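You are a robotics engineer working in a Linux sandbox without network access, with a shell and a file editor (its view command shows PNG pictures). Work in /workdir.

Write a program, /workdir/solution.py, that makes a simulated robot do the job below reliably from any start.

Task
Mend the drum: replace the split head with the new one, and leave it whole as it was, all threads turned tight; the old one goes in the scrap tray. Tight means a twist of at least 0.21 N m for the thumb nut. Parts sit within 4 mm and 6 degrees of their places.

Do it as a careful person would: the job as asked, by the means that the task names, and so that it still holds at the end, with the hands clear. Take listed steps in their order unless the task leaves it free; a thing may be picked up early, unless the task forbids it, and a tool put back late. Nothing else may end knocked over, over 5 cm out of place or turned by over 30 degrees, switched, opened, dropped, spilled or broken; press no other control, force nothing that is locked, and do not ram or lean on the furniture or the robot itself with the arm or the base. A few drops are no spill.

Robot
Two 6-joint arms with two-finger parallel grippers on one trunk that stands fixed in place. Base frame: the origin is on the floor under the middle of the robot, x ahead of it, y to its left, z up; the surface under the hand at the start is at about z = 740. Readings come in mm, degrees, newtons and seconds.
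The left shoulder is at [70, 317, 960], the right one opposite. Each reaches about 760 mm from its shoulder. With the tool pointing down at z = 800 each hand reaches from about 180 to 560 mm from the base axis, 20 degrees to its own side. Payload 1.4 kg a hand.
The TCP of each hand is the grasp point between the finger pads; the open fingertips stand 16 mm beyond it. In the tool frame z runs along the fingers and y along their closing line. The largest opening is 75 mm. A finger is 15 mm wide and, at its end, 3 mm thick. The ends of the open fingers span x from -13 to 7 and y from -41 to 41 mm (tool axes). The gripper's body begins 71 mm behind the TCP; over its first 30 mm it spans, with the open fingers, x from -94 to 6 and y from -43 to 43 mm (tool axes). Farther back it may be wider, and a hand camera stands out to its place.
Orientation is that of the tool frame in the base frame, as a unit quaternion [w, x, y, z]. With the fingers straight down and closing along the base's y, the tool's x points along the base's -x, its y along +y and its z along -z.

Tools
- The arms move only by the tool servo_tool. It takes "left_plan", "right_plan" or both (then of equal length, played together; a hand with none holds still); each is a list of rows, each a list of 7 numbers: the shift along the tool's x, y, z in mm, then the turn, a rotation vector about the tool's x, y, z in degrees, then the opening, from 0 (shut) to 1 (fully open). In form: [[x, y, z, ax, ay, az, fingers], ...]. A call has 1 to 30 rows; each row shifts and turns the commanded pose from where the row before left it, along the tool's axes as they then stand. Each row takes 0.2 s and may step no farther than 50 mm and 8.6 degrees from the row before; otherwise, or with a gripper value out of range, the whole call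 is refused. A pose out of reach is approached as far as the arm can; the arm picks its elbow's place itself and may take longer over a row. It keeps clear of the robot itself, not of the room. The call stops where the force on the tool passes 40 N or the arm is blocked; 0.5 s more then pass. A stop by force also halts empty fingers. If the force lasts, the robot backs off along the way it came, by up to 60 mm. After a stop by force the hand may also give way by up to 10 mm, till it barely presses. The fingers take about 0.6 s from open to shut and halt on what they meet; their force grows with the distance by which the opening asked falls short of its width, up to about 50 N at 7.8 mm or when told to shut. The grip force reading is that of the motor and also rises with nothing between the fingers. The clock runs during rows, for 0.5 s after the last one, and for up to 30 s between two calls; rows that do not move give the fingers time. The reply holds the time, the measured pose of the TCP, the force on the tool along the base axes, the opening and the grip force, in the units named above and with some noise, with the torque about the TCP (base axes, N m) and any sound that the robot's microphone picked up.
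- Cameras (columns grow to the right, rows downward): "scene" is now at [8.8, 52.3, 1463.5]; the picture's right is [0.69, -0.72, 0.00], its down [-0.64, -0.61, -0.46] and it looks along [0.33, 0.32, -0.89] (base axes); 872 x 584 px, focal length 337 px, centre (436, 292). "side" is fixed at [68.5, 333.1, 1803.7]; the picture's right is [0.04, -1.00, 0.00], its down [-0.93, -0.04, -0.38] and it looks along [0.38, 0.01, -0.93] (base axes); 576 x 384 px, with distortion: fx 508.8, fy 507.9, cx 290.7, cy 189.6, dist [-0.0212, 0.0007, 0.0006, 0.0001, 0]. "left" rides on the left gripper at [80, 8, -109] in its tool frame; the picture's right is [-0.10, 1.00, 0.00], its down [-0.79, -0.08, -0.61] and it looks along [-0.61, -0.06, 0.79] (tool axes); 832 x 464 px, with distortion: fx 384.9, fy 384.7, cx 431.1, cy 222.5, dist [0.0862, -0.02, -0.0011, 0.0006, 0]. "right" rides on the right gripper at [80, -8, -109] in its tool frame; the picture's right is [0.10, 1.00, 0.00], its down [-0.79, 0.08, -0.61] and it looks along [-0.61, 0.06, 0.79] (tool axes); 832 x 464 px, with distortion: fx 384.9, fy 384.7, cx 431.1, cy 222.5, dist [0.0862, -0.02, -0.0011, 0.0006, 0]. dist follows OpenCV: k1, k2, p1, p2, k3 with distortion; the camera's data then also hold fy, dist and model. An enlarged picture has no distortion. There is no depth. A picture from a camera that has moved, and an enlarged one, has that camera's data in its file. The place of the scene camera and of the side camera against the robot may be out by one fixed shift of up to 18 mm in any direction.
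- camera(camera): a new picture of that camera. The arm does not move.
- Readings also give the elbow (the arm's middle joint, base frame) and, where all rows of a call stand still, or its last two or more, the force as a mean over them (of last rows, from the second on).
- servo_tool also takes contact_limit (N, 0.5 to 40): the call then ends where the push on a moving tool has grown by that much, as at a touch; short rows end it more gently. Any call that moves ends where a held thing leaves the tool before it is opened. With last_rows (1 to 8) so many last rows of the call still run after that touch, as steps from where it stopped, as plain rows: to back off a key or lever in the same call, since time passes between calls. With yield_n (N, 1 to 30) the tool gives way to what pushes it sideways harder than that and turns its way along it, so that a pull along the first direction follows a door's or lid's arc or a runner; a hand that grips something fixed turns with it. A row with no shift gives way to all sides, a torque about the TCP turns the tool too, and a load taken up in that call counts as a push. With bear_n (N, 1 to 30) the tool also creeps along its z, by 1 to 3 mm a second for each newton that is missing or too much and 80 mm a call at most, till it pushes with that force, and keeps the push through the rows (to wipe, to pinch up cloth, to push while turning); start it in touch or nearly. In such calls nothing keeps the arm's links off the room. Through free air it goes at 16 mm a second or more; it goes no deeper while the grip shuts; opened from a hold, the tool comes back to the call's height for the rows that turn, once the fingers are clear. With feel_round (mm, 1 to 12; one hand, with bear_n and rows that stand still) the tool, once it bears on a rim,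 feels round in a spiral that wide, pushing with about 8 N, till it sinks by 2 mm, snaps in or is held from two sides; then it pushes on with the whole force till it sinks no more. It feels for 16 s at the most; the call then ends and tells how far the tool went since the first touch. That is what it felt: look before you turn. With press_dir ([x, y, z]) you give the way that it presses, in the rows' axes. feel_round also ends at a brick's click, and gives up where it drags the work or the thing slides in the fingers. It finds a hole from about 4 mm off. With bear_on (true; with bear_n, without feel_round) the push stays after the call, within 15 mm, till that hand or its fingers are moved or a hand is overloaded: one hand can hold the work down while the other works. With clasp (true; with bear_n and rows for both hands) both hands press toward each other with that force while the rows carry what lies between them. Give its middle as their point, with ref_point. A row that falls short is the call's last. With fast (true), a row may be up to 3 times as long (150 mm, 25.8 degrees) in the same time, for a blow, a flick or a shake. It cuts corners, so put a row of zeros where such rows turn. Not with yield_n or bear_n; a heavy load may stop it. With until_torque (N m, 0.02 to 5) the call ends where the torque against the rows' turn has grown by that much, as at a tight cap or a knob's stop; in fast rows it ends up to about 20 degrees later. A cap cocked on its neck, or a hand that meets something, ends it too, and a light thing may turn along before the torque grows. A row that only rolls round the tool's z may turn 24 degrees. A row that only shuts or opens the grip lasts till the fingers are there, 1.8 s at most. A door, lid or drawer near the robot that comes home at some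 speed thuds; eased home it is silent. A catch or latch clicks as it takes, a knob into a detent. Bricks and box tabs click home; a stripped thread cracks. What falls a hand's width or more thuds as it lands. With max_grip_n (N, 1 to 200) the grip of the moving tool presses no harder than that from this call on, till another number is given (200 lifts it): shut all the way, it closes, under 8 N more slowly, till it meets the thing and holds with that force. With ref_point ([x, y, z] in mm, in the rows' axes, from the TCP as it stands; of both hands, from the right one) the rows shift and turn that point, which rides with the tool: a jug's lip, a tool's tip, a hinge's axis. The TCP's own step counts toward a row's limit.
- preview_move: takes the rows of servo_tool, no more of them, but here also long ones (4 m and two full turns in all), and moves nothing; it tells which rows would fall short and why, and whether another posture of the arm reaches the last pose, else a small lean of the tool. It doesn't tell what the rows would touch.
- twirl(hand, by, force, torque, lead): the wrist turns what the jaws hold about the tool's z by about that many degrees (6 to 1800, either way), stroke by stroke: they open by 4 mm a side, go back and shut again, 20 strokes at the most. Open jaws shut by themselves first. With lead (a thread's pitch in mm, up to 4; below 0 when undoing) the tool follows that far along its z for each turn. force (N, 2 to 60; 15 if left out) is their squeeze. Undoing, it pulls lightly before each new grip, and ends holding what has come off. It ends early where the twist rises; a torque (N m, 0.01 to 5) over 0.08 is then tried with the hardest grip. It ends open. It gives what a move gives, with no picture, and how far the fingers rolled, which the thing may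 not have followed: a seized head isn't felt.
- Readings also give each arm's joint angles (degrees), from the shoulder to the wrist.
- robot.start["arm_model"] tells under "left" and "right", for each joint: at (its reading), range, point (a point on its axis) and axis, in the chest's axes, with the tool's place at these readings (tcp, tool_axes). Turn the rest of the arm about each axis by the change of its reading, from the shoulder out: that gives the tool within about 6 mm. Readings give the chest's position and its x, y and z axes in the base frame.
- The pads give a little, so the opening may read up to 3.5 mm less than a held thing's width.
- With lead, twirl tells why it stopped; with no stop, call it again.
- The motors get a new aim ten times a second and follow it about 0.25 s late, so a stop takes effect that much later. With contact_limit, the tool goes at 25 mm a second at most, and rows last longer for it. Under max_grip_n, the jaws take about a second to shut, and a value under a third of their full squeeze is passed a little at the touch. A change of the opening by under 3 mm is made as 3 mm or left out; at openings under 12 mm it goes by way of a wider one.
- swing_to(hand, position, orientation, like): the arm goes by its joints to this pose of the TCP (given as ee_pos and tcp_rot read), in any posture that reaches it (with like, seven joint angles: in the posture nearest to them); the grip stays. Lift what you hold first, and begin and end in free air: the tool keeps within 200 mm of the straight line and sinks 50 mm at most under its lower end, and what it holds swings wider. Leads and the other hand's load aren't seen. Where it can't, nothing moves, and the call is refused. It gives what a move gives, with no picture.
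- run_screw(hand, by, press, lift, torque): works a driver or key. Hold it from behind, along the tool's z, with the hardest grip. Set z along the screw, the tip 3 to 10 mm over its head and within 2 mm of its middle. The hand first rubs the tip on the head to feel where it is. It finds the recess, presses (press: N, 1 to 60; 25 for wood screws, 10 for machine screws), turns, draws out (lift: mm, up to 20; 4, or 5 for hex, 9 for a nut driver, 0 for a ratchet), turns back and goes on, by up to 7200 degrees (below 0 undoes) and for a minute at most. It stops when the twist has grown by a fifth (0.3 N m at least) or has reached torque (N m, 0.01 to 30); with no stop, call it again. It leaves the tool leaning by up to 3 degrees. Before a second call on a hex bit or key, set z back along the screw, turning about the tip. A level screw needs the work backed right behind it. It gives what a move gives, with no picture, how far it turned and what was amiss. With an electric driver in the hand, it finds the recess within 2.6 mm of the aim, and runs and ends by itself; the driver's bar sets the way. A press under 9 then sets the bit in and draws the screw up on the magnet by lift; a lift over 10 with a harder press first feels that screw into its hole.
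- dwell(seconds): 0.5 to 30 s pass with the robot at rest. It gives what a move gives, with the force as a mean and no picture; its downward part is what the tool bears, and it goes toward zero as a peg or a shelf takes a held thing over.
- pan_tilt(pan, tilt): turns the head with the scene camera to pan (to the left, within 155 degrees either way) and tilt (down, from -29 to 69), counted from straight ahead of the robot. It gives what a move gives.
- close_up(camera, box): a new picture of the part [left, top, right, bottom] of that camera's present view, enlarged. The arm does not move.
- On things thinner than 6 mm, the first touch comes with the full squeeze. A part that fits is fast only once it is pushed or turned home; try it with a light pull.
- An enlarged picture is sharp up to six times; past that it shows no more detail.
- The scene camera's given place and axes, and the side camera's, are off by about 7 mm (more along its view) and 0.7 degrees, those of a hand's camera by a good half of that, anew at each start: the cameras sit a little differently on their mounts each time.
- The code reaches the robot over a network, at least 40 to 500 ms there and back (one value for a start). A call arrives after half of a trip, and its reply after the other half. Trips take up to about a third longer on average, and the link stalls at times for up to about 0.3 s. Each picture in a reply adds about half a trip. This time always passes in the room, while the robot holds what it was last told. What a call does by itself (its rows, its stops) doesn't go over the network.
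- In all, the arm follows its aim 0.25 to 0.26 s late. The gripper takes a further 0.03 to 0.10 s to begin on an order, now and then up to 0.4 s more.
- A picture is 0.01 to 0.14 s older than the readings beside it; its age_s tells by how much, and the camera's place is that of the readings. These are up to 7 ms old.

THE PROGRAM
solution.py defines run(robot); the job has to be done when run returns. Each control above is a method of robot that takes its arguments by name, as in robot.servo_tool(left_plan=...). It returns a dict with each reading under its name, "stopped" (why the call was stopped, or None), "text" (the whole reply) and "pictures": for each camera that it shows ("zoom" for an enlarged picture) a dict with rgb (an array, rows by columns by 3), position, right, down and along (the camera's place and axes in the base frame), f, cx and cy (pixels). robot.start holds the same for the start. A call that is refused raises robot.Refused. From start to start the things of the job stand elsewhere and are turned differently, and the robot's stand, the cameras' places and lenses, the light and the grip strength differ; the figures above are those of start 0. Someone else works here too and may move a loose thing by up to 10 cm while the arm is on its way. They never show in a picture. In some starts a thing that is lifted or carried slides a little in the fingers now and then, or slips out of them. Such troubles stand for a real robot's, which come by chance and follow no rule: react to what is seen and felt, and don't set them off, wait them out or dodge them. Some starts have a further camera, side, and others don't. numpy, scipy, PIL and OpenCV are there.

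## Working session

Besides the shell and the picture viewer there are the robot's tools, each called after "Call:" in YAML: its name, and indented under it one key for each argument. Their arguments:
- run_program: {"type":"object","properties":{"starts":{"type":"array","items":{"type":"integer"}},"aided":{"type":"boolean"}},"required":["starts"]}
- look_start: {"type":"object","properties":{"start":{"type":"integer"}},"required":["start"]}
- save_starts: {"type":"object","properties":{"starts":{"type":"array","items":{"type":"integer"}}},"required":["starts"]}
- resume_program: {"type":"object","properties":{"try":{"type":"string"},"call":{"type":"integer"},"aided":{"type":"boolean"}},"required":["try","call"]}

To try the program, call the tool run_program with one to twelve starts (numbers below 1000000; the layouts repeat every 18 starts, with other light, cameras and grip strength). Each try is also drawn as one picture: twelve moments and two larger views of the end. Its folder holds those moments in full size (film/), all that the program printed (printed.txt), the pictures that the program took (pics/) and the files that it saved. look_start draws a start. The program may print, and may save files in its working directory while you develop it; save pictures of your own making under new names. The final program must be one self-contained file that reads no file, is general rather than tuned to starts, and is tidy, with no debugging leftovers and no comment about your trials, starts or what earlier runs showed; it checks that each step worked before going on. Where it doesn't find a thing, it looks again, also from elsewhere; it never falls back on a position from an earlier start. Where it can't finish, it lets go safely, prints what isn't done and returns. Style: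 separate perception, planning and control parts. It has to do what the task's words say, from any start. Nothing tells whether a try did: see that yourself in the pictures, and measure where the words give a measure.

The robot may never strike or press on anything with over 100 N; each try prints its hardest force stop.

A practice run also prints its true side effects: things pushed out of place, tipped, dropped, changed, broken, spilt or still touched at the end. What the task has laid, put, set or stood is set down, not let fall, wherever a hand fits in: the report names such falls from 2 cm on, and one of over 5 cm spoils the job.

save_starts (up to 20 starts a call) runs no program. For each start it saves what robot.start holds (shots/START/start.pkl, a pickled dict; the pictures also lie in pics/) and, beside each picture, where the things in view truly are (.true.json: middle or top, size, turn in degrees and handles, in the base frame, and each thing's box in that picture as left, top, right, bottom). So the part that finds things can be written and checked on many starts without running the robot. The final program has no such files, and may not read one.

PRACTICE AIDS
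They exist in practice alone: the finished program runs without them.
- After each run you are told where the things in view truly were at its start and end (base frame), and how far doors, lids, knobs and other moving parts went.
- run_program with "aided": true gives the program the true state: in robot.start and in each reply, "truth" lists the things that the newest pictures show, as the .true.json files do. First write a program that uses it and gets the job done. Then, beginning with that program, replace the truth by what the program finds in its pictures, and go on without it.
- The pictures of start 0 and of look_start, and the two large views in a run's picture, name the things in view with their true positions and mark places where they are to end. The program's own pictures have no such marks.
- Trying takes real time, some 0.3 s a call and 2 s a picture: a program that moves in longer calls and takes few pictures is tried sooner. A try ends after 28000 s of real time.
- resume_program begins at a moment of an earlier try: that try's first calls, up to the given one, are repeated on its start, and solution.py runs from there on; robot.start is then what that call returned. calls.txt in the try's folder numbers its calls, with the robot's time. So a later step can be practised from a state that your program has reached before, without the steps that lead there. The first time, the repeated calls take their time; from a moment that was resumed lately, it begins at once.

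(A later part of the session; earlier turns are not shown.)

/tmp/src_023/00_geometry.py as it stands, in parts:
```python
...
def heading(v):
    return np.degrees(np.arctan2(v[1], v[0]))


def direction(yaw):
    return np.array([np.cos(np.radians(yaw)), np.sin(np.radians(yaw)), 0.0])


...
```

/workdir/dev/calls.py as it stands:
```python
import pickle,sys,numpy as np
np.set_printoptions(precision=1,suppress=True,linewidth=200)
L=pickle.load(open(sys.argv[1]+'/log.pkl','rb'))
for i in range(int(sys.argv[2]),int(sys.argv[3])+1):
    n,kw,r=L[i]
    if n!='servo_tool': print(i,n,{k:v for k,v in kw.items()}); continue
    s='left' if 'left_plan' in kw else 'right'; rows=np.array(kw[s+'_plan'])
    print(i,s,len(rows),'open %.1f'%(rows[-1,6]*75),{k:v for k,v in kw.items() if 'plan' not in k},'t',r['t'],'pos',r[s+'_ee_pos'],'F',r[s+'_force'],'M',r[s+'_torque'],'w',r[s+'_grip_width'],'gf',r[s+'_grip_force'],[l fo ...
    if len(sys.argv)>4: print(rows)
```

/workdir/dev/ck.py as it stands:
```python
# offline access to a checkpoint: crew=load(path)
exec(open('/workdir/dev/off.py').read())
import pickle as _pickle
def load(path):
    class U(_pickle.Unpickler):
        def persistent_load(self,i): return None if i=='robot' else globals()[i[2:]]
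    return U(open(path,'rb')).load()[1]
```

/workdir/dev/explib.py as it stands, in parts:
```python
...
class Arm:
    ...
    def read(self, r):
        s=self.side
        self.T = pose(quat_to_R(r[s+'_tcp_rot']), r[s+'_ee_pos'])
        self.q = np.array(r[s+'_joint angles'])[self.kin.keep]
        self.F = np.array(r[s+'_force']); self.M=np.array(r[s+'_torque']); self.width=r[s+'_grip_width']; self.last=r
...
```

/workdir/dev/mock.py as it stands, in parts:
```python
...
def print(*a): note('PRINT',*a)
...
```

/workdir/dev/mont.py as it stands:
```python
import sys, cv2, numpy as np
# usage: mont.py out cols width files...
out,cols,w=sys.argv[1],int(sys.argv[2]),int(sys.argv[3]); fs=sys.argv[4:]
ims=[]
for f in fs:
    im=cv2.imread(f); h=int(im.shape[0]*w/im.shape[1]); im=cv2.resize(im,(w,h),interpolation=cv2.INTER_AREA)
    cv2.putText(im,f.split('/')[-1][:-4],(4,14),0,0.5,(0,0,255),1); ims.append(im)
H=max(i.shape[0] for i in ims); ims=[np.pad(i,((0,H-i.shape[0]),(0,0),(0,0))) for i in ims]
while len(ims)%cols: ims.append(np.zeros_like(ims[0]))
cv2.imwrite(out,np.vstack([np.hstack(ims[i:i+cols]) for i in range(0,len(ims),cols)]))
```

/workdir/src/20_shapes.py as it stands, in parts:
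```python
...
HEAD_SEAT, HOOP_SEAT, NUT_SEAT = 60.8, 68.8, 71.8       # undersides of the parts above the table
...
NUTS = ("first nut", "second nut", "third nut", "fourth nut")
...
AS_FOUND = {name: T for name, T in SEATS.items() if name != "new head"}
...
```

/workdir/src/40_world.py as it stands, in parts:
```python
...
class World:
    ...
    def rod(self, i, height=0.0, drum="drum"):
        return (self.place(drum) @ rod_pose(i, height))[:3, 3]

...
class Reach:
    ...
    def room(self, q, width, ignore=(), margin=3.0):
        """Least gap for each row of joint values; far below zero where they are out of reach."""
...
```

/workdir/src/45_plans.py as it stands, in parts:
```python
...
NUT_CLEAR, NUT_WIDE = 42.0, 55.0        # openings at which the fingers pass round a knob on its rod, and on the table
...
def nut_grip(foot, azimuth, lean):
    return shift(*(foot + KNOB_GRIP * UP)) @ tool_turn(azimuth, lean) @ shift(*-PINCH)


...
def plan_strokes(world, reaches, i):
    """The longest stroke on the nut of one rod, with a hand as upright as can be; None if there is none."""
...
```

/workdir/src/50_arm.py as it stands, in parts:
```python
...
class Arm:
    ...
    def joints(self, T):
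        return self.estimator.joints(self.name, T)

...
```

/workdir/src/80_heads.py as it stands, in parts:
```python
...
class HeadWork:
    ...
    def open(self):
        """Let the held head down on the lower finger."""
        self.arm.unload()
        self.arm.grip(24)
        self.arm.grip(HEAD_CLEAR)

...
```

```bash
cd /workdir && cat dev/mock.py | cut -c1-220; cat dev/off.py; cat /tmp/d66.py
```

```text
# offline dry run: perfect arm, no pictures
import sys
exec(open('/workdir/dev/off.py').read().replace('open(f).read() for','open(f).read().replace("-11.5 <","-13 <") for'))
N=[]
def note(*a): N.append(' '.join(str(x) for x in a))
def tr(*a): return ''
def trace():
    import traceback; note('MISHAP',' < '.join(f.name for f in traceback.extract_tb(sys.exc_info()[2])[:0:-1]),sys.exc_info()[1])
def checkpoint(job): note('CK',job.steps[0][0],job.crew.robot.t)
def print(*a): note('PRINT',*a)
class Logged: count=0
class Mock:
    class Refused(Exception): pass
    def __init__(s): s.start=START; s.r=dict(START); s.r['stopped']=None; s.r['text']=''; s.t=0
    def servo_tool(s,left_plan=None,right_plan=None,**kw):
        side,rows=('left',left_plan) if left_plan else ('right',right_plan)
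        T=pose(Rotation.from_quat(s.r[side+'_tcp_rot'],scalar_first=True).as_matrix(),s.r[side+'_ee_pos'])
        for r in rows: T=T@twist(np.array(r[:6]))
        s.t+=0.2*len(rows)+0.9
        s.r=dict(s.r); s.r[side+'_ee_pos']=T[:3,3]; s.r[side+'_tcp_rot']=Rotation.from_matrix(T[:3,:3]).as_quat(scalar_first=True); s.r[side+'_grip_width']=rows[-1][6]*75+(4 if rows[-1][6]<0.33 else 0); s.r['t']=round(s.
        return s.r
    def swing_to(s,hand,position,orientation,like):
        s.t+=0.9; s.r=dict(s.r); s.r[hand+'_ee_pos']=position; s.r[hand+'_tcp_rot']=orientation; return s.r
def survey(self):
    D,H,Tr,w,l,s=maps()[LAYOUT]; W=self.world
    for a in self.arms.values(): self.park(a)
    W.table,W.leaflet,W.surveyed=distance_from(~w),distance_from(l),D[:3,3]
    W.estimator.put('drum',shift(*s)@D); W.estimator.put('tray',shift(*s)@Tr); W.stand('new head',levelled(shift(*s)@H,TABLE+NEW_HEAD_LEVEL))
    W.estimator.mark('home','drum'); W.estimator.mark('survey','drum')
Crew.survey=survey
Crew.calibrate=lambda self,arm: self.calibrated.add(arm.name)
Eyes.look=Eyes.sight=lambda *a,**k: True
Eyes.check_load=Eyes.view=Eyes.view_of=lambda *a,**k: None
Eyes.rod_tip=lambda self,arm,i: self.world.rod(i,ROD_TOP)
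Eyes.fitted_pose=lambda self,v,name: SEATS[name]
Arm.FRICTION=Arm.FRICTION*1e-3
Arm.lower=lambda self,T,*a,**k: (self.glide(T),True)[1]
_stroke=NutWork.stroke
NutWork.stroke=lambda self,*a,**k: (_stroke(self,*a,**k),'until_torque' in k and self.undone<0.5)[1]
_play=Arm.play
def play(self,path,*a,**k):
    m=self.kin.margin(np.array(path)).min()
    if m<1: note('MARGIN',round(m,1),sys._getframe(2).f_code.co_name)
    return _play(self,path,*a,**k)
Arm.play=play
for LAYOUT in [int(a) for a in sys.argv[1:]] or sorted(maps()):
    N.clear(); t=time.time(); robot=Mock()
    try: run(robot)
    except Exception as e:
        import traceback; N.append('ERROR '+traceback.format_exc()[-700:])
    keep=[]
    for i,l in enumerate(N):
        if l.startswith(('MARGIN','ERROR','MISHAP','PRINT Stop')) or l.startswith('   route') and float(l.split()[-1])<15: keep.append(l.strip()[:900 if 'ERROR' in l else 110]+(' @%d'%i if 'route' in l else ''))
    sys.stdout.write(f"{LAYOUT} t {round(robot.t)} cpu {time.time()-t:.0f} "+''.join(l.split()[2][0] for l in N if l.startswith(('NUT','HEAD')))+' '+' | '.join(list(dict.fromkeys(keep))[:6])+'\n')
    open(f'/tmp/mock{LAYOUT}.txt','w').write('\n'.join(N))
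import pickle,sys,glob,time,os
def note(*a): pass
exec(''.join(open(f).read() for f in sorted(glob.glob('/workdir/src/*.py'))))
np.set_printoptions(precision=1, suppress=True, linewidth=220)
START=pickle.load(open('/workdir/shots/0/start.pkl','rb'))
def maps():
    if os.path.exists('/workdir/dev/maps.pkl'): return pickle.load(open('/workdir/dev/maps.pkl','rb'))
    out={}
    for f in sorted(glob.glob('/workdir/runs/01[34]_start*/scene.pkl')):
        data,t=pickle.load(open(f,'rb'))[0]; t=t['things'] if isinstance(t,dict) else t
        pic=head_picture(data); D=find_drum(pic,pic.pose); col=Colours(pic,pic.pose,D); H=find_new_head(pic,pic.pose,col,D); Tr=find_tray(pic,pic.pose,col)
        if H is None: H=upright(686,167,771); continue
        rt=[(D,118,105),(H,100,47)]; w,l=map_table(pic,pic.pose,col,rt); b=table_outline(w)
        for d2,_ in pickle.load(open(f,'rb'))[1:]:
            p2=head_picture(d2); w|=b&map_table(p2,p2.pose,Colours(p2,p2.pose,D),rt)[0]
        c=[x for x in t if x['name']=='drum hoop'][0]['centre']
        out[int(f.split('start')[1].split('/')[0])%18]=(D,H,Tr,w,l,np.r_[np.array(c[:2])-D[:2,3],0])
    pickle.dump(out,open('/workdir/dev/maps.pkl','wb')); return out
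exec(open('/workdir/dev/ck.py').read())
crew=load('/workdir/runs/025_start66/ck_6.pkl'); W=crew.world; name='first nut'
W.lay(name,shift(503,154,777.2)@turn(x=180))
p=plan_righting(W,crew.reaches,name); print(vars(p))
nut=W.pose(name); lp=p.held(inv(p.pose(nut))@nut); print(held_lean(lp))
arm=crew.arms[p.side]; arm.hold(name,lp); W.remove(name); reach=arm.reach
places=free_places(W,KNOB_RADIUS+10,NUT_HEIGHT,W.rod(0),()); print(len(places),places[:3])
for place in places[:200:40]:
    poses=np.array([carrying(lp,place,heading(place-reach.kin.base)+a,True) for a in (-80,80,-55,55)])
    print(place,reach.ease(poses,60,['table']),reach.ease(shift(z=50)@poses,60),reach.holding().ease(poses,60),reach.kin.margin(reach.joints(poses)))
print(reach.joints(poses), (poses[0]@lp).round(2))
print('range',places.min(0),places.max(0))
P=places[np.argsort(np.linalg.norm(places-reach.kin.base,axis=1))][::25][:12]
asides=np.array((-110,-80,80,110,-55,55,0,180))
for place in P:
    poses=np.array([carrying(lp,place,heading(place-reach.kin.base)+a,True) for a in asides])
    print(place[:2],round(flat_distance(place,reach.kin.base)),reach.ease(poses,60,['table']).round(),reach.ease(shift(z=50)@poses,60).round(),reach.holding().ease(poses,60).round())
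print(reach.joints(poses))
```

```bash
cd /workdir && cat > /tmp/d69.py <<'EOF'
exec(open('/workdir/dev/ck.py').read())
import glob
for run in sorted(glob.glob('/workdir/runs/025_start*')):
  try: crew=load(run+'/ck_2.pkl' if '69' not in run else run+'/ck_1.pkl')
  except Exception as e: print(run,e); continue
  W=crew.world; W.fitted=dict(AS_FOUND)
  for n in NUTS: W.standing.pop(n,None)
  for r in crew.arms.values(): r.reach.other_arm=np.zeros((0,4))
  for i in range(4):
    s=plan_strokes(W,crew.reaches,i)
    if s.lean<16: continue
    out=[]
    for reach in crew.reaches:
      for lean in (16,24,30,36,42,48):
        row=[]
        for sl in (12,22,32):
          azimuths = heading(W.rod(i) - reach.kin.base) + np.arange(-105, 106, 5.0)
          ok = np.ones(len(azimuths), bool)
          for height, slack in ((NUT_SEAT, 0), (NUT_SEAT, sl), (NUT_SEAT + 24, 0),(NUT_SEAT + 24, sl)):
            foot = W.rod(i, height) + slack * direction(azimuths.mean())
            q = reach.joints(np.array([nut_grip(foot, a, lean) for a in azimuths]))
            ok &= reach.room(q, NUT_CLEAR, [f"rod {i}", f"knob {i}"], margin=5) > 1.5
          ends = np.flatnonzero(np.diff(np.r_[0, ok, 0])).reshape(-1, 2)
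          row.append(max([5*(b-a-1) for a,b in ends],default=0))
        if row[0]: out.append(f'{reach.side[0]}{lean}:'+'/'.join(map(str,row)))
    print(run[-2:],i,s.side[0],s.lean,round(s.span),' '.join(out))
EOF
python3 /tmp/d69.py
```

```text
38 0 l 36 90 l30:40/0/0 l36:80/70/50 l42:60/55/50 l48:45/45/40 r48:15/10/0
38 3 r 24 160 l24:60/0/0 l30:100/80/70 l36:120/110/100 l42:60/55/50 l48:50/50/45 r16:105/35/0 r24:145/125/105 r30:150/140/125 r36:155/145/135 r42:135/130/125 r48:125/125/115
39 3 l 36 130 l24:70/35/0 l30:110/90/75 l36:120/110/100 l42:60/55/50 l48:45/40/40 r30:80/60/30 r36:100/90/80 r42:65/65/60 r48:50/45/40
44 0 l 36 130 l24:70/30/0 l30:100/90/70 l36:120/110/100 l42:65/60/55 l48:50/45/40 r24:25/0/0 r30:90/70/50 r36:110/100/90 r42:60/55/55 r48:45/40/40
47 0 l 36 130 l24:70/30/0 l30:110/90/70 l36:120/110/100 l42:65/65/60 l48:50/45/40 r30:80/60/40 r36:105/95/80 r42:60/55/50 r48:45/45/40
55 0 r 36 130 l30:80/60/20 l36:100/90/80 l42:65/65/60 l48:45/45/40 r24:75/45/0 r30:110/95/75 r36:125/115/105 r42:60/55/50 r48:45/45/40
58 0 r 30 150 l24:100/70/30 l30:120/110/90 l36:130/120/110 l42:65/60/55 l48:50/45/45 r16:20/0/0 r24:125/105/80 r30:140/125/110 r36:140/135/125 r42:65/60/60 r48:45/40/40
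63 0 l 36 120 l24:25/0/0 l30:90/70/50 l36:110/100/90 l42:65/60/55 l48:45/45/40 r30:80/70/40 r36:110/100/80 r42:60/55/50 r48:45/45/40
66 0 l 36 120 l24:50/0/0 l30:100/80/60 l36:115/100/90 l42:65/60/55 l48:50/45/40 r30:75/55/20 r36:100/90/80 r42:60/55/50 r48:45/40/40
67 3 l 36 120 l24:55/0/0 l30:100/80/60 l36:120/105/95 l42:65/60/55 l48:45/45/40 r30:70/40/0 r36:100/90/70 r42:60/55/50 r48:45/45/40
69 0 l 36 120 l24:60/0/0 l30:100/80/60 l36:120/110/90 l42:65/60/55 l48:45/40/40 r24:60/20/0 r30:100/90/70 r36:120/110/100 r42:65/60/55 r48:50/45/40
```

```bash
cd /workdir && grep -h "let go miss" runs/025_start*/notes.txt | cut -c1-140 | awk '{print}' | head -60; grep -B4 -A1 "did not come free" runs/025_start{38,39,47,67}/notes.txt | grep -v core | cut -c13-220
```

```text
   let go miss [4.13 2.06 9.86] 41.9 [-2.7 -0.6 -0.8]
   let go miss [1.8  2.87 7.66] 41.9 [-8.4 -4.6 -1.8]
   let go miss [ 4.38 -4.48  8.05] 41.9 [-1.5 -1.3 -1.8]
   let go miss [ 3.65 -1.21  8.89] 41.9 [ 6.7  5.5 -0.2]
   let go miss [ 1.99 -3.43 10.67] 41.9 [ 6.   3.7 -0.5]
   let go miss [ 3.63 -1.31  7.99] 41.9 [5.9 5.5 0.2]
   let go miss [ 8.33  5.69 12.55] 41.7 [ 3.5 -3.1 -4.1]
   let go miss [ 8.79  1.95 11.08] 41.9 [-5.5  2.4 -3. ]
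rt38/notes.txt-   settle miss [ 0.2  -0.49  0.83] lead [-1.16  0.96 -5.21]
rt38/notes.txt-   stroke 149.8 -> 4.99  homing [-0. -0.] end miss [ 1.01  0.07 -0.18] w 27.8 Mz -0.06 F [-6.9 -3.  -0.2]
rt38/notes.txt-   let go miss [4.13 2.06 9.86] 41.9 [-2.7 -0.6 -0.8]
rt38/notes.txt:MISHAP # 442 let_go < swing < regrip < take_off < remove_nuts | the fingers did not come free of the fourth nut
rt38/notes.txt-   route None 32.0

rt39/notes.txt-   settle miss [-2.44  1.77 -0.29] lead [-2.56 -1.06 -2.68]
rt39/notes.txt-   stroke -130.5 -> 4.69  homing [0.87 5.35] end miss [ 0.21  3.12 -0.96] w 27.8 Mz 0.05 F [-4.7 -5.4 -1.2]
rt39/notes.txt-   let go miss [ 1.99 -3.43 10.67] 41.9 [ 6.   3.7 -0.5]
rt39/notes.txt:MISHAP # 741 let_go < swing < regrip < run_down < fit_nuts | the fingers did not come free of the fourth nut
rt39/notes.txt-   route None 32.0

rt47/notes.txt-   stroke -4.1 -> 0.63  homing [-0.3  0.1] end miss [0.95 0.74 1.65] w 27.7 Mz 0.11 F [-7.1  2.1 -0.3]
rt47/notes.txt-   twist 0.11 true [530, 2, 831] -46 0 true [431, 10, 783] -139 0
rt47/notes.txt-   let go miss [ 8.33  5.69 12.55] 41.7 [ 3.5 -3.1 -4.1]
rt47/notes.txt:MISHAP # 967 let_go < swing < regrip < draw_up < tighten < tighten_nuts | the fingers did not come free of the first nut
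rt47/notes.txt-   route 0 32.0

rt67/notes.txt-   settle miss [ 1.76 -0.51  2.39] lead [2.92 1.88 2.63]
rt67/notes.txt-   stroke -120.6 -> 1.16  homing [-0. -0.] end miss [ 1.27 -0.09  2.62] w 28.0 Mz 0.05 F [-11.2   4.5  -0.4]
rt67/notes.txt-   let go miss [ 8.79  1.95 11.08] 41.9 [-5.5  2.4 -3. ]
rt67/notes.txt:MISHAP # 890 let_go < swing < regrip < run_down < fit_nuts | the fingers did not come free of the fourth nut
rt67/notes.txt-   route 0 32.0
```

```bash
cd /workdir && cat src/20_shapes.py
```

```text
# ======================================================================================
# Perception: the shapes of the parts
# ======================================================================================

TABLE = 740.0
PLATE = np.array([(-60, -410, 870), (152, 410, 895.0)])  # corners of the robot's shoulder plate
ROD_CIRCLE, ROD_TOP = 99.0, 86.0
HEAD_SEAT, HOOP_SEAT, NUT_SEAT = 60.8, 68.8, 71.8       # undersides of the parts above the table
SHELL_RADIUS, SHELL_TOP = 76.0, 74.8
HEAD_RADIUS, HEAD_HEIGHT = 84.5, 16.0
HOOP_WALL, HOOP_HEIGHT, EAR_REACH = 82.6, 24.0, 109.0
NUT_HEIGHT, KNOB_RADIUS, KNOB_FOOT = 37.2, 14.1, 23.3
THREAD = 6.5                                            # mm, and so turns, from a nut's seat to where it comes free
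NEW_HEAD_LEVEL = 31.0                                   # underside of the new head on its rest
TRAY_HALF, TRAY_FLOOR, TRAY_HEIGHT = 115.0, 4.0, 30.0
LEAFLET_HEIGHT = 270.0
RIM, FLANGE, EAR, KNOB, BARREL, FILM, RING, ROD, LUG, SHELL = range(10)
QUARTERS = [turn(z=90 * i) for i in range(4)]
RING_TILTS = {0: 1, 8: 6, 16: 12, 24: 16, 32: 20, 40: 24}   # ways to lie: a tilt, and in how many directions it is tried


class Group:
    """Shapes that move as one; the muted ones only hide the others."""

    def __init__(self, parts, muted=()):
        self.parts, self.muted = list(parts), list(muted)

    def edges(self, eye):
        return np.vstack([moved_rows(T, shape.edges(apply(inv(T), eye))) for shape, T in self.parts])

    def hides(self, P, eye):
        hidden = np.zeros(len(P), bool)
        for shape, T in self.parts + self.muted:
            hidden |= shape.hides(apply(inv(T), P), apply(inv(T), eye))
        return hidden


class Nut:
    """Thumb nut; the origin is the middle of the barrel's open end."""

    radius, height = KNOB_RADIUS, NUT_HEIGHT
    rim = np.vstack([circle(r, z, 12)[:, :3] for r, z in ((6.6, 0), (KNOB_RADIUS, KNOB_FOOT), (KNOB_RADIUS, NUT_HEIGHT - 1))])
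    tilts, spins = {0: 1, 45: 8, 85: 16, 130: 8, 180: 1}, (0,)
    likely, sure = 0.36, 0.52   # shares of its edges that must match: where it is expected, and anywhere else

    def edges(self, eye):
        r = KNOB_RADIUS
        knob = [(r - 1, KNOB_FOOT), (r, KNOB_FOOT + 1), (r, NUT_HEIGHT - 2.1), (r - 2.1, NUT_HEIGHT)]
        barrel = outline([(6.6, 0), (6.6, KNOB_FOOT)], eye, 0.8, tag=BARREL, ends=(True, False))
        apart = ~behind_cylinder(barrel[:, :3], eye, r + 1, KNOB_FOOT - 0.5, NUT_HEIGHT)
        return np.vstack([outline(knob, eye, 1.5, dark=1, tag=KNOB), barrel[apart]])

    def hides(self, P, eye):
        return (behind_cylinder(P, eye, 13.2, KNOB_FOOT + 0.5, NUT_HEIGHT - 1.5)
                | behind_cylinder(P, eye, 6.2, 0.3, KNOB_FOOT))


class RodTip:
    """The end of a rod that stands out over the hoop; the origin is the middle of its flat top."""

    def edges(self, eye):
        return np.vstack([outline([(2.95, -13), (2.95, -1.1), (2, 0)], eye, 0.5, tag=ROD, ends=(False, False)),
                          circle(2, 0, 0.3, tag=ROD)])

    def hides(self, P, eye):
        return np.zeros(len(P), bool)


class Hoop:
    """Hoop with four ears; the origin is the middle of its underside."""

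    radius, height = EAR_REACH - 8, HOOP_HEIGHT
    rim = np.vstack([circle(89, 0, 25)[:, :3], [EAR_REACH * direction(90 * i) for i in range(4)]])
    tilts, spins = RING_TILTS, range(0, 90, 6)
    likely, sure = 0.3, 0.35

    def __init__(self):
        ear = polyline([(89, -10, 3), (109, -10, 3), (109, 10, 3), (89, 10, 3)], tag=EAR)
        self.rows = np.vstack([circle(81.1, HOOP_HEIGHT, dark=(1, 0), tag=RIM),
                               circle(84.1, HOOP_HEIGHT, dark=(-1, 0), tag=RIM),
                               circle(89, 3, 5, tag=FLANGE), circle(89, 0, 5, tag=FLANGE),
                               *(moved_rows(T, ear) for T in QUARTERS)])

    def edges(self, eye):
        return self.rows

    def hides(self, P, eye):
        hidden = np.zeros(len(P), bool)
        for r, z0, z1 in ((81.6, 0, 23.5), (83.6, 0, 23.5), (86, 0.4, 2.6), (88.4, 0.4, 2.6)):
            hidden |= behind_cylinder(P, eye, r, z0, z1, hollow=True)
        for T in QUARTERS:
            hidden |= behind_box(apply(T, P), apply(T, eye), (85, -9.6, 0.4), (108.6, 9.6, 2.6))
        return hidden


class Head:
    """Drum head: a film over a ring; the origin is the middle of the ring's underside."""

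    radius, height, rim = HEAD_RADIUS, HEAD_HEIGHT, circle(HEAD_RADIUS, 0, 25)[:, :3]
    tilts, spins = RING_TILTS, (0,)
    likely, sure = 0.3, 0.35

    def __init__(self):
        self.rows = np.vstack([circle(78.9, HEAD_HEIGHT, dark=(1, -1), tag=FILM),
                               circle(HEAD_RADIUS, 8, 4, tag=RING), circle(HEAD_RADIUS, 0, 4, tag=RING)])

    def edges(self, eye):
        """Seen edge-on, the far side of the film could be taken for the near side of the ring, so it is left out."""
        edge_on = abs(eye[2] - HEAD_HEIGHT / 2) < 0.15 * np.hypot(*eye[:2])
        return self.rows[self.rows[:, :2] @ eye[:2] > HEAD_RADIUS ** 2] if edge_on else self.rows

    def hides(self, P, eye):
        return behind_cylinder(P, eye, 78.4, 1, HEAD_HEIGHT - 0.3) | behind_cylinder(P, eye, 84, 0.3, 7.7)


class Shell:
    """Drum shell with its foot, lugs and rods; the origin is on the table under its middle."""

    radius, height = ROD_CIRCLE + KNOB_RADIUS, NUT_SEAT + NUT_HEIGHT

    def edges(self, eye):
        rows = [circle(84, 0, 5, dark=(-1, 0), tag=SHELL)]
        for T in QUARTERS:
            at = T @ shift(ROD_CIRCLE)
            rows.append(moved_rows(at, outline([(3, 46), (3, ROD_TOP)], apply(inv(at), eye), tag=ROD, ends=(False, True))))
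        return np.vstack(rows)

    def hides(self, P, eye):
        hidden = behind_cylinder(P, eye, 75.5, 0, 74.5) | behind_cylinder(P, eye, 83.5, 0.3, 5)
        for T in QUARTERS:
            hidden |= behind_box(apply(T, P), apply(T, eye), (76, -6.5, 24), (105, 6.5, 44))
        return hidden


class Tray:
    """Square tray; the origin is on the table under its middle."""

    radius, height = 1.42 * TRAY_HALF, TRAY_HEIGHT

    def __init__(self):
        def square(half, z):
            return [moved_rows(T, polyline([(half, -half, z), (half, half, z)], 5)) for T in QUARTERS]
        self.rows = np.vstack(square(TRAY_HALF, TRAY_HEIGHT) + square(TRAY_HALF, 0) + square(TRAY_HALF - 5, TRAY_FLOOR))

    def edges(self, eye):
        return self.rows

    def hides(self, P, eye):
        lo, hi = (TRAY_HALF - 4.5, 0.5 - TRAY_HALF, 0.3), (TRAY_HALF - 0.5, TRAY_HALF - 0.5, TRAY_HEIGHT - 0.5)
        return np.any([behind_box(apply(T, P), apply(T, eye), lo, hi) for T in QUARTERS], 0)


class Fingers:
    """Both fingers at an opening, in the tool's frame."""

    SECTIONS = ((16, -5, 2.7), (1.5, -18, 5.2), (-11, -27, 7.4), (-48, -62, 22.4), (-62, -94, 22.8))  # z, -x end, thickness

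    def __init__(self, width):
        self.half = width / 2

    def edges(self, eye):
        rows = []
        for s in (-1, 1):
            back = [(6, s * (self.half + t), z) for z, _, t in self.SECTIONS[:4]]
            face = [(x, s * self.half, z) for z, x in ((16, 6), (16, -5), (1.5, -18))]
            rows += [polyline(back, 1.0, dark=(0, -s, 0)), polyline(face, 1.5, dark=(0, s, 0)),
                     polyline([(6, s * self.half, 16), back[0]], 0.4, dark=(0, 0, -1), tag=1)]
        return np.vstack(rows)

    def hides(self, P, eye):
        return np.zeros(len(P), bool)

    def hulls(self):
        """Convex pieces that together hold the fingers and the gripper's body."""
        out = [np.array([(x, y, z) for x in (6, -94) for y in (-62, 62) for z in (-61, -85)], float)]
        for s in (-1, 1):
            corners = [[(x, s * (self.half + y), z) for x in (6, x0) for y in (0, t)] for z, x0, t in self.SECTIONS]
            out += [np.array(a + b, float) for a, b in zip(corners[:-1], corners[1:])]
        return out


class Block:
    """An upright cylinder that is only kept clear of."""

    def __init__(self, radius, height):
        self.radius, self.height = radius, height


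def middle_of(shape, T):
    return apply(T, shape.height / 2 * UP)


def rested(shape, T, z):
    """A part's pose, raised or lowered until its lowest point is at a height."""
    return shift(z=z - apply(T, shape.rim)[:, 2].min()) @ T


def rod_pose(i, height=0.0):
    return QUARTERS[i] @ shift(ROD_CIRCLE, 0, height)


NUT, ROD_TIP, HOOP, HEAD, BARE_SHELL, TRAY = Nut(), RodTip(), Hoop(), Head(), Shell(), Tray()
NUTS = ("first nut", "second nut", "third nut", "fourth nut")
SHAPES = {"drum": BARE_SHELL, "tray": TRAY, "old head": HEAD, "new head": HEAD, "hoop": HOOP, **dict.fromkeys(NUTS, NUT),
          "rest": Block(71, NEW_HEAD_LEVEL + HEAD_HEIGHT), "hoop's place": Block(HOOP.radius, HOOP.height)}
SEATS = {"old head": shift(z=HEAD_SEAT), "new head": shift(z=HEAD_SEAT), "hoop": shift(z=HOOP_SEAT),
         **{name: rod_pose(i, NUT_SEAT) for i, name in enumerate(NUTS)}}
AS_FOUND = {name: T for name, T in SEATS.items() if name != "new head"}


def near_seat(name, T):
    """Whether a part with this pose in the drum's frame (None: unseen) is on its rod, on the shell or over the rods."""
    if T is None:
        return False
    off = T[:3, 3] - SEATS[name][:3, 3]
    if name in NUTS:
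        return np.hypot(*off[:2]) < 5 and off[2] < THREAD + 5
    return np.linalg.norm(off) < (5 if name == "hoop" else 28) and tilt_of(T) < (3 if name == "hoop" else 16)


def on_seat(name, T):
    """Whether a part with this pose in the drum's frame (None: unseen) sits in its place."""
    return T is not None and np.linalg.norm(T[:3, 3] - SEATS[name][:3, 3]) < 5 and (name in NUTS or tilt_of(T) < 2.3)


def drum_shape(fitted, muted=()):
    """The shell with the parts that are on it, given as their poses by name."""
    parts = [(BARE_SHELL, np.eye(4))] + [(SHAPES[name], T) for name, T in fitted.items()]
    return Group([part for part in parts if part[0] not in muted], [part for part in parts if part[0] in muted])
```

```bash
cd /workdir && grep -A1 "let go miss" runs/01[89]_start*/notes.txt runs/02[0-4]_start*/notes.txt | grep -v "^--" | cut -c6-200 | head -40; for r in "025_start47 960 968" "025_start67 884 891" "025_start39 737 742"; do python3 dev/calls.py runs/$r | cut -c1-200; done
```

```text
023_start42/notes.txt:   let go miss [2.74 2.99 7.2 ] 41.9 [-3.3 -1.8 -1.9]
023_start42/notes.txt- look drum r 0.4 # 109 sup 0.68 n 416 sur 0 d [ 1.  -0.3  0.  -0.1] est [415.1 -59.1] 0.7 true [418, -64, 783] -134 0
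960 close_up {'camera': 'scene', 'box': [370, 212, 500, 342]}
961 left 4 open 24.0 {'fast': False} t 2043.2 pos [527.8, 2.4, 857.9] F [-6.3, 0.0, -0.1] M [-0.08, -0.13, 0.38] w 28.1 gf 32.1 []
962 close_up {'camera': 'scene', 'box': [370, 212, 500, 342]}
963 left 4 open 24.0 {'fast': False} t 2046.4 pos [528.4, 2.3, 857.5] F [-7.5, 2.3, 0.3] M [-0.24, -0.27, 0.19] w 27.7 gf 32.1 []
964 close_up {'camera': 'scene', 'box': [370, 212, 500, 342]}
965 left 4 open 24.0 {'fast': False} t 2049.5 pos [529.2, 2.1, 857.0] F [-7.1, 2.1, -0.3] M [-0.18, 0.13, 0.11] w 27.7 gf 32.2 []
966 left 3 open 42.0 {'fast': True} t 2051.1 pos [534.2, 0.2, 860.1] F [3.5, -3.1, -4.1] M [-0.03, -0.15, -0.05] w 41.7 gf 0.1 []
967 left 24 open 32.0 {} t 2056.7 pos [523.0, -12.0, 874.7] F [4.1, -2.4, 1.2] M [0.02, 0.07, -0.01] w 31.6 gf 0.1 []
968 left 1 open 32.0 {} t 2057.7 pos [523.1, -11.7, 878.7] F [-3.5, 2.1, -0.2] M [-0.03, 0.03, -0.03] w 31.6 gf 0.0 []
884 left 3 open 42.0 {'fast': True} t 1770.1 pos [520.8, 11.0, 866.7] F [-3.5, 0.9, -2.3] M [0.01, -0.04, 0.04] w 41.9 gf 0.0 []
885 left 8 open 42.0 {'fast': True} t 1772.5 pos [516.4, 5.1, 865.2] F [-9.1, 8.4, -1.2] M [-0.07, -0.02, -0.01] w 41.9 gf 0.0 []
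886 camera {'camera': 'left'}
887 left 4 open 42.0 {} t 1775.0 pos [514.9, 5.9, 851.2] F [5.3, -5.1, -0.2] M [0.03, 0.06, 0.01] w 41.9 gf 0.1 []
888 left 17 open 24.0 {'fast': True, 'until_torque': 0.25} t 1780.8 pos [518.9, 13.5, 847.2] F [-11.2, 4.5, -0.4] M [0.01, -0.35, 0.05] w 28.0 gf 34.2 []
889 left 3 open 42.0 {'fast': True} t 1783.2 pos [520.9, 14.0, 851.2] F [-5.5, 2.4, -3.0] M [0.02, -0.09, -0.02] w 41.9 gf 0.0 []
890 left 25 open 32.0 {} t 1789.0 pos [516.0, 5.5, 866.4] F [-0.9, 0.9, -0.8] M [0.0, 0.02, 0.03] w 32.0 gf 0.2 []
891 left 1 open 32.0 {} t 1789.9 pos [517.7, 4.3, 869.1] F [0.2, -0.5, 1.8] M [0.01, 0.04, 0.03] w 32.0 gf 0.0 []
737 camera {'camera': 'right'}
738 right 3 open 42.0 {} t 1400.9 pos [513.3, -16.5, 858.3] F [1.6, -0.3, 1.2] M [-0.03, 0.01, 0.06] w 41.8 gf 0.1 []
739 right 15 open 24.0 {'fast': True, 'until_torque': 0.25} t 1404.7 pos [514.1, -6.1, 857.3] F [-4.7, -5.4, -1.2] M [0.27, 0.05, 0.05] w 27.8 gf 33.9 []
740 right 3 open 42.0 {'fast': True} t 1407.0 pos [512.4, -12.8, 857.8] F [6.0, 3.7, -0.5] M [0.01, 0.01, 0.05] w 41.9 gf 0.5 []
741 right 26 open 32.0 {} t 1413.0 pos [515.8, -19.0, 869.7] F [-7.1, -2.1, -1.4] M [-0.02, -0.07, -0.06] w 31.8 gf 0.1 []
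742 right 1 open 32.0 {} t 1413.8 pos [515.9, -18.0, 869.7] F [4.1, 3.2, 0.5] M [-0.01, 0.01, 0.01] w 31.8 gf 0.1 []
```

```bash
cd /workdir && awk '/CHECKPOINT 4/,/CHECKPOINT 5/' runs/025_start59/notes.txt | grep -v "travel\|route\|core" | cut -c1-190 | head -70
```

```text
CHECKPOINT 4 423 lay the new head on the shell t 806.5 real 1762
HEAD rest left -90 -15 22 -99 14 t 806.5
 look new head l 0.4 # 427 sup 0.34 n 284 sur 2 d [1.3 2.4 0.1 0.2] est [690.5  13.6] -0.0 true [682, 12, 779] -157 0
 look new head l 6 # 427 sup 0.34 n 284 sur 0 d [1.3 2.5 0.2 0. ] est [690.5  13.6] -0.0 true [682, 12, 779] -157 0
 look new head l 40 # 427 sup 0.34 n 284 sur 0 d [ 1.3  2.5  0.2 -0. ] est [690.5  13.6] -0.0 true [682, 12, 779] -157 0
 look new head l 0.4 # 430 sup 0.17 n 159 sur 1 d [-0.1  1.  -0.3  0.1] est [691.1  14.1] -0.0 true [682, 12, 779] -157 0
 look new head l 6 # 430 sup 0.27 n 162 sur 1 d [-0.5  5.3  0.6  0. ] est [691.1  14.1] -0.0 true [682, 12, 779] -157 0
 look new head l 40 # 430 sup 0.27 n 162 sur 0 d [-0.4  5.4  0.5  0. ] est [691.1  14.1] -0.0 true [682, 12, 779] -157 0
MISHAP # 430 confirm < enter < take_from_rest < fit_new_head | the new head is not seen where it was
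 look drum s 0.4 # 437 sup 0.80 n 224 sur 1 d [-0.9 -0.6  0.1  1.5] est [359.1 -66.9] 3.1 
 look tray s 0.4 # 439 sup 0.54 n 278 sur 3 d [ 0.2 -0.  -0.4 -0.2] est [ 304.1 -352. ] 57.8 true [295, -348, 755] -123 0
 look new head s 0.4 # 441 sup 0.53 n 333 sur 2 d [ 0.  -0.1  0.9  0. ] est [691.1  14.1] -0.0 true [682, 12, 779] -157 0
 look first nut s 0.4 # 443 sup 0.78 n 114 sur 1 d [ 1.  -2.8 -0.1 -0. ] est [ 432.2 -531.9] -123.2 true [419, -527, 758] 164 0
 look fourth nut s 0.4 # 444 sup 0.40 n 114 sur 0 d [-0.6 -0.6  0.   0. ] est [ 325.5 -605. ] 137.3 true [314, -599, 758] 172 0
 look second nut s 0.4 # 446 sup 0.77 n 94 sur 1 d [-0.9  1.  -0.1  0. ] est [412.1  76.7] 42.0 true [404, 75, 758] -105 0
 look third nut s 0.4 # 447 sup 0.76 n 100 sur 4 d [ 1.9 -1.3 -0.3 -0. ] est [484.4  20.6] -130.3 true [474, 18, 758] -27 0
 look hoop s 0.4 # 449 sup 0.75 n 568 sur 9 d [-2.7  0.2  1.  -0.5] est [638.4 234.1] 121.0 true [631, 228, 752] -15 0
 look old head s 0.4 # 451 sup 0.57 n 334 sur 1 d [-0.2 -0.2  0.5 -0. ] est [ 299.4 -378.4] -0.0 true [289, -375, 752] -126 0
HEAD rest left -90 -15 22 -96 10 t 837.0
 look new head l 0.4 # 455 sup 0.34 n 284 sur 0 d [0.3 0.4 0.2 0. ] est [692.2  14. ] -0.0 true [682, 12, 779] -157 0
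 look new head l 6 # 455 sup 0.34 n 284 sur 0 d [ 0.3  0.4  0.2 -0. ] est [692.2  14. ] -0.0 true [682, 12, 779] -157 0
 look new head l 40 # 455 sup 0.34 n 284 sur 0 d [ 0.3  0.4  0.2 -0. ] est [692.2  14. ] -0.0 true [682, 12, 779] -157 0
 look new head l 0.4 # 458 sup 0.16 n 158 sur 0 d [-0.1  0.7 -0.4  0.1] est [692.2  14.1] -0.0 true [682, 12, 779] -157 0
 look new head l 6 # 458 sup 0.27 n 161 sur 1 d [-0.5  5.   0.5  0. ] est [692.2  14.1] -0.0 true [682, 12, 779] -157 0
 look new head l 40 # 458 sup 0.27 n 161 sur 0 d [-0.4  5.1  0.5  0. ] est [692.2  14.1] -0.0 true [682, 12, 779] -157 0
MISHAP # 458 confirm < enter < take_from_rest < fit_new_head | the new head is not seen where it was
 look drum s 0.4 # 465 sup 0.82 n 224 sur 0 d [0.1 0.  0.  0. ] est [359.3 -67.4] 4.6 
 look tray s 0.4 # 467 sup 0.54 n 278 sur 2 d [ 0.1  0.  -0.5 -0. ] est [ 305.3 -351.5] 57.5 true [295, -348, 755] -123 0
 look new head s 0.4 # 469 sup 0.53 n 333 sur 1 d [-0.  -0.1  0.7  0. ] est [692.2  14.1] -0.0 true [682, 12, 779] -157 0
 look first nut s 0.4 # 471 sup 0.79 n 114 sur 0 d [-0.  -0.3 -0.1  0. ] est [ 430.8 -531.3] -123.2 true [419, -527, 758] 164 0
 look fourth nut s 0.4 # 472 sup 0.39 n 114 sur 0 d [ 0. -0. -0. -0.] est [ 325.6 -604. ] 137.3 true [314, -599, 758] 172 0
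 look second nut s 0.4 # 474 sup 0.78 n 94 sur 0 d [-0.1  0.   0.   0. ] est [412.1  76.9] 42.0 true [404, 75, 758] -105 0
 look third nut s 0.4 # 475 sup 0.76 n 100 sur 0 d [ 0.3 -0.3 -0.1  0. ] est [482.9  20.2] -130.3 true [474, 18, 758] -27 0
 look hoop s 0.4 # 477 sup 0.75 n 568 sur 3 d [-0.2  0.   0.8 -0.2] est [639.1 231.9] 120.4 true [631, 228, 752] -15 0
 look old head s 0.4 # 479 sup 0.56 n 334 sur 1 d [-0.  -0.   0.5  0. ] est [ 299.4 -378.3] -0.0 true [289, -375, 752] -126 0
HEAD rest left -90 -15 22 -96 10 t 881.4
 look new head l 0.4 # 483 sup 0.34 n 285 sur 0 d [ 0.1  0.5 -0.1  0. ] est [692.2  13.9] -0.0 true [682, 12, 779] -157 0
 look new head l 6 # 483 sup 0.34 n 285 sur 0 d [-0.   0.5  0.  -0. ] est [692.2  13.9] -0.0 true [682, 12, 779] -157 0
 look new head l 40 # 483 sup 0.34 n 285 sur 0 d [-0.1  0.5  0.  -0.1] est [692.2  13.9] -0.0 true [682, 12, 779] -157 0
 look new head l 0.4 # 486 sup 0.15 n 157 sur 1 d [-0.3  0.9 -0.6  0.1] est [692.1  13.9] -0.0 true [682, 12, 779] -157 0
 look new head l 6 # 486 sup 0.26 n 158 sur 1 d [-0.9  4.6  0.5  0. ] est [692.1  13.9] -0.0 true [682, 12, 779] -157 0
 look new head l 40 # 486 sup 0.27 n 197 sur 138 d [463.8  45.3   1.8   0. ] est [692.1  13.9] -0.0 true [682, 12, 779] -157 0
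MISHAP # 486 confirm < enter < take_from_rest < fit_new_head | the new head is not seen where it was
 look drum s 0.4 # 493 sup 0.80 n 224 sur 0 d [0.  0.  0.1 0. ] est [359.3 -67.4] 4.6 
 look tray s 0.4 # 495 sup 0.53 n 278 sur 2 d [-0.  -0.1 -0.5 -0. ] est [ 305.5 -351.2] 57.5 true [295, -348, 755] -123 0
 look new head s 0.4 # 497 sup 0.53 n 333 sur 1 d [-0.  -0.1  0.5  0. ] est [692.1  13.9] -0.0 true [682, 12, 779] -157 0
 look first nut s 0.4 # 499 sup 0.79 n 114 sur 0 d [-0.1 -0.1 -0.  -0. ] est [ 430.7 -530.9] -123.2 true [419, -527, 758] 164 0
 look fourth nut s 0.4 # 500 sup 0.40 n 114 sur 0 d [ 0. -0.  0. -0.] est [ 325.6 -603.7] 137.3 true [314, -599, 758] 172 0
 look second nut s 0.4 # 502 sup 0.78 n 94 sur 0 d [ 0.  -0.   0.1  0. ] est [412.1  76.7] 42.0 true [404, 75, 758] -105 0
 look third nut s 0.4 # 503 sup 0.75 n 100 sur 0 d [ 0.1 -0.1  0.   0. ] est [482.6  19.9] -130.3 true [474, 18, 758] -27 0
 look hoop s 0.4 # 505 sup 0.75 n 568 sur 1 d [ 0.   0.   0.7 -0. ] est [639.2 231.5] 120.3 true [631, 228, 752] -15 0
 look old head s 0.4 # 507 sup 0.57 n 334 sur 1 d [0.  0.1 0.4 0. ] est [ 299.5 -378.2] -0.0 true [289, -375, 752] -126 0
HEAD rest left -90 -15 22 -96 10 t 925.1
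 look new head l 0.4 # 511 sup 0.34 n 285 sur 0 d [-0.2  0.5 -0.3  0. ] est [692.1  13.7] -0.0 true [682, 12, 779] -157 0
 look new head l 6 # 511 sup 0.34 n 285 sur 0 d [-0.3  0.6 -0.1 -0. ] est [692.1  13.7] -0.0 true [682, 12, 779] -157 0
 look new head l 40 # 511 sup 0.34 n 285 sur 0 d [-0.3  0.6 -0.1 -0.1] est [692.1  13.7] -0.0 true [682, 12, 779] -157 0
 look new head l 0.4 # 514 sup 0.17 n 159 sur 1 d [-0.1  0.9 -0.4  0.1] est [692.   13.8] -0.0 true [682, 12, 779] -157 0
 look new head l 6 # 514 sup 0.27 n 161 sur 1 d [-0.4  4.5  0.5  0. ] est [692.   13.8] -0.0 true [682, 12, 779] -157 0
 look new head l 40 # 514 sup 0.27 n 161 sur 0 d [-0.3  4.5  0.4  0. ] est [692.   13.8] -0.0 true [682, 12, 779] -157 0
 look new head l 0.4 # 516 sup 0.31 n 187 sur 0 d [-0.5 -0.5  0.  -0. ] est [691.4  18.1] -0.0 true [682, 12, 779] -157 0
 look new head l 6 # 516 sup 0.30 n 186 sur 0 d [-1.1 -0.9  0.3 -0. ] est [691.4  18.1] -0.0 true [682, 12, 779] -157 0
   enter miss [ 1.76 -0.21  0.24] [-4.1  0.2  2.4]
   hoist short 8.231933407383167
   hoist short 0.135275548382765
 held new head # 522 sup 0.47 n 74 moved [0.3 0.2 0.5 0.6 0.  0.1] tilt 22.3 w 15.8 est [694.   13.1 835.1] true [686, 10, 833] -155 23
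 look drum s 0.4 # 524 sup 0.80 n 224 sur 0 d [ 0.2 -0.   0.   0. ] est [359.3 -67.5] 4.6 true [349, -67, 783] -131 0
 held new head # 527 sup 0.44 n 75 moved [ 0.5  0.1  0.5 -0.3  0.  -0.1] tilt 10.2 w 15.8 est [358.9 -73.8 867.7] true [350, -78, 868] 123 11
 look drum l 0.4 # 528 sup 0.63 n 118 sur 2 d [ 0.9  2.  -0.5  0.1] est [359.3 -67.5] 4.6 true [349, -67, 783] -131 0
 look drum s 0.4 # 529 sup 0.68 n 160 sur 0 d [-0.  -0.4  0.1  0. ] est [359.4 -67. ] 4.6 true [349, -67, 783] -131 0
 sight new head # 529 sup 0.59 n 330 moved [ 2.   2.1  0.3 -0.2  0.5  0. ] rel [  0.5  -8.7 120.3] yaw -100.2 tilt 10.7 true [350, -78, 868] 123 11 true [349, -67, 783] -131 0
```

```bash
cd /workdir && ls runs/025_start59/o04{27,30}* runs/025_start59/o0516*; python3 dev/mont.py view/a.png 2 800 runs/025_start59/o0427.jpg runs/025_start59/o0430.jpg runs/025_start59/o0430_6.jpg runs/025_start59/o0516.jpg
```

```text
runs/025_start59/o0427.jpg
runs/025_start59/o0427_40.jpg
runs/025_start59/o0427_6.jpg
runs/025_start59/o0430.jpg
runs/025_start59/o0430_40.jpg
runs/025_start59/o0430_6.jpg
runs/025_start59/o0516.jpg
runs/025_start59/o0516_6.jpg
```

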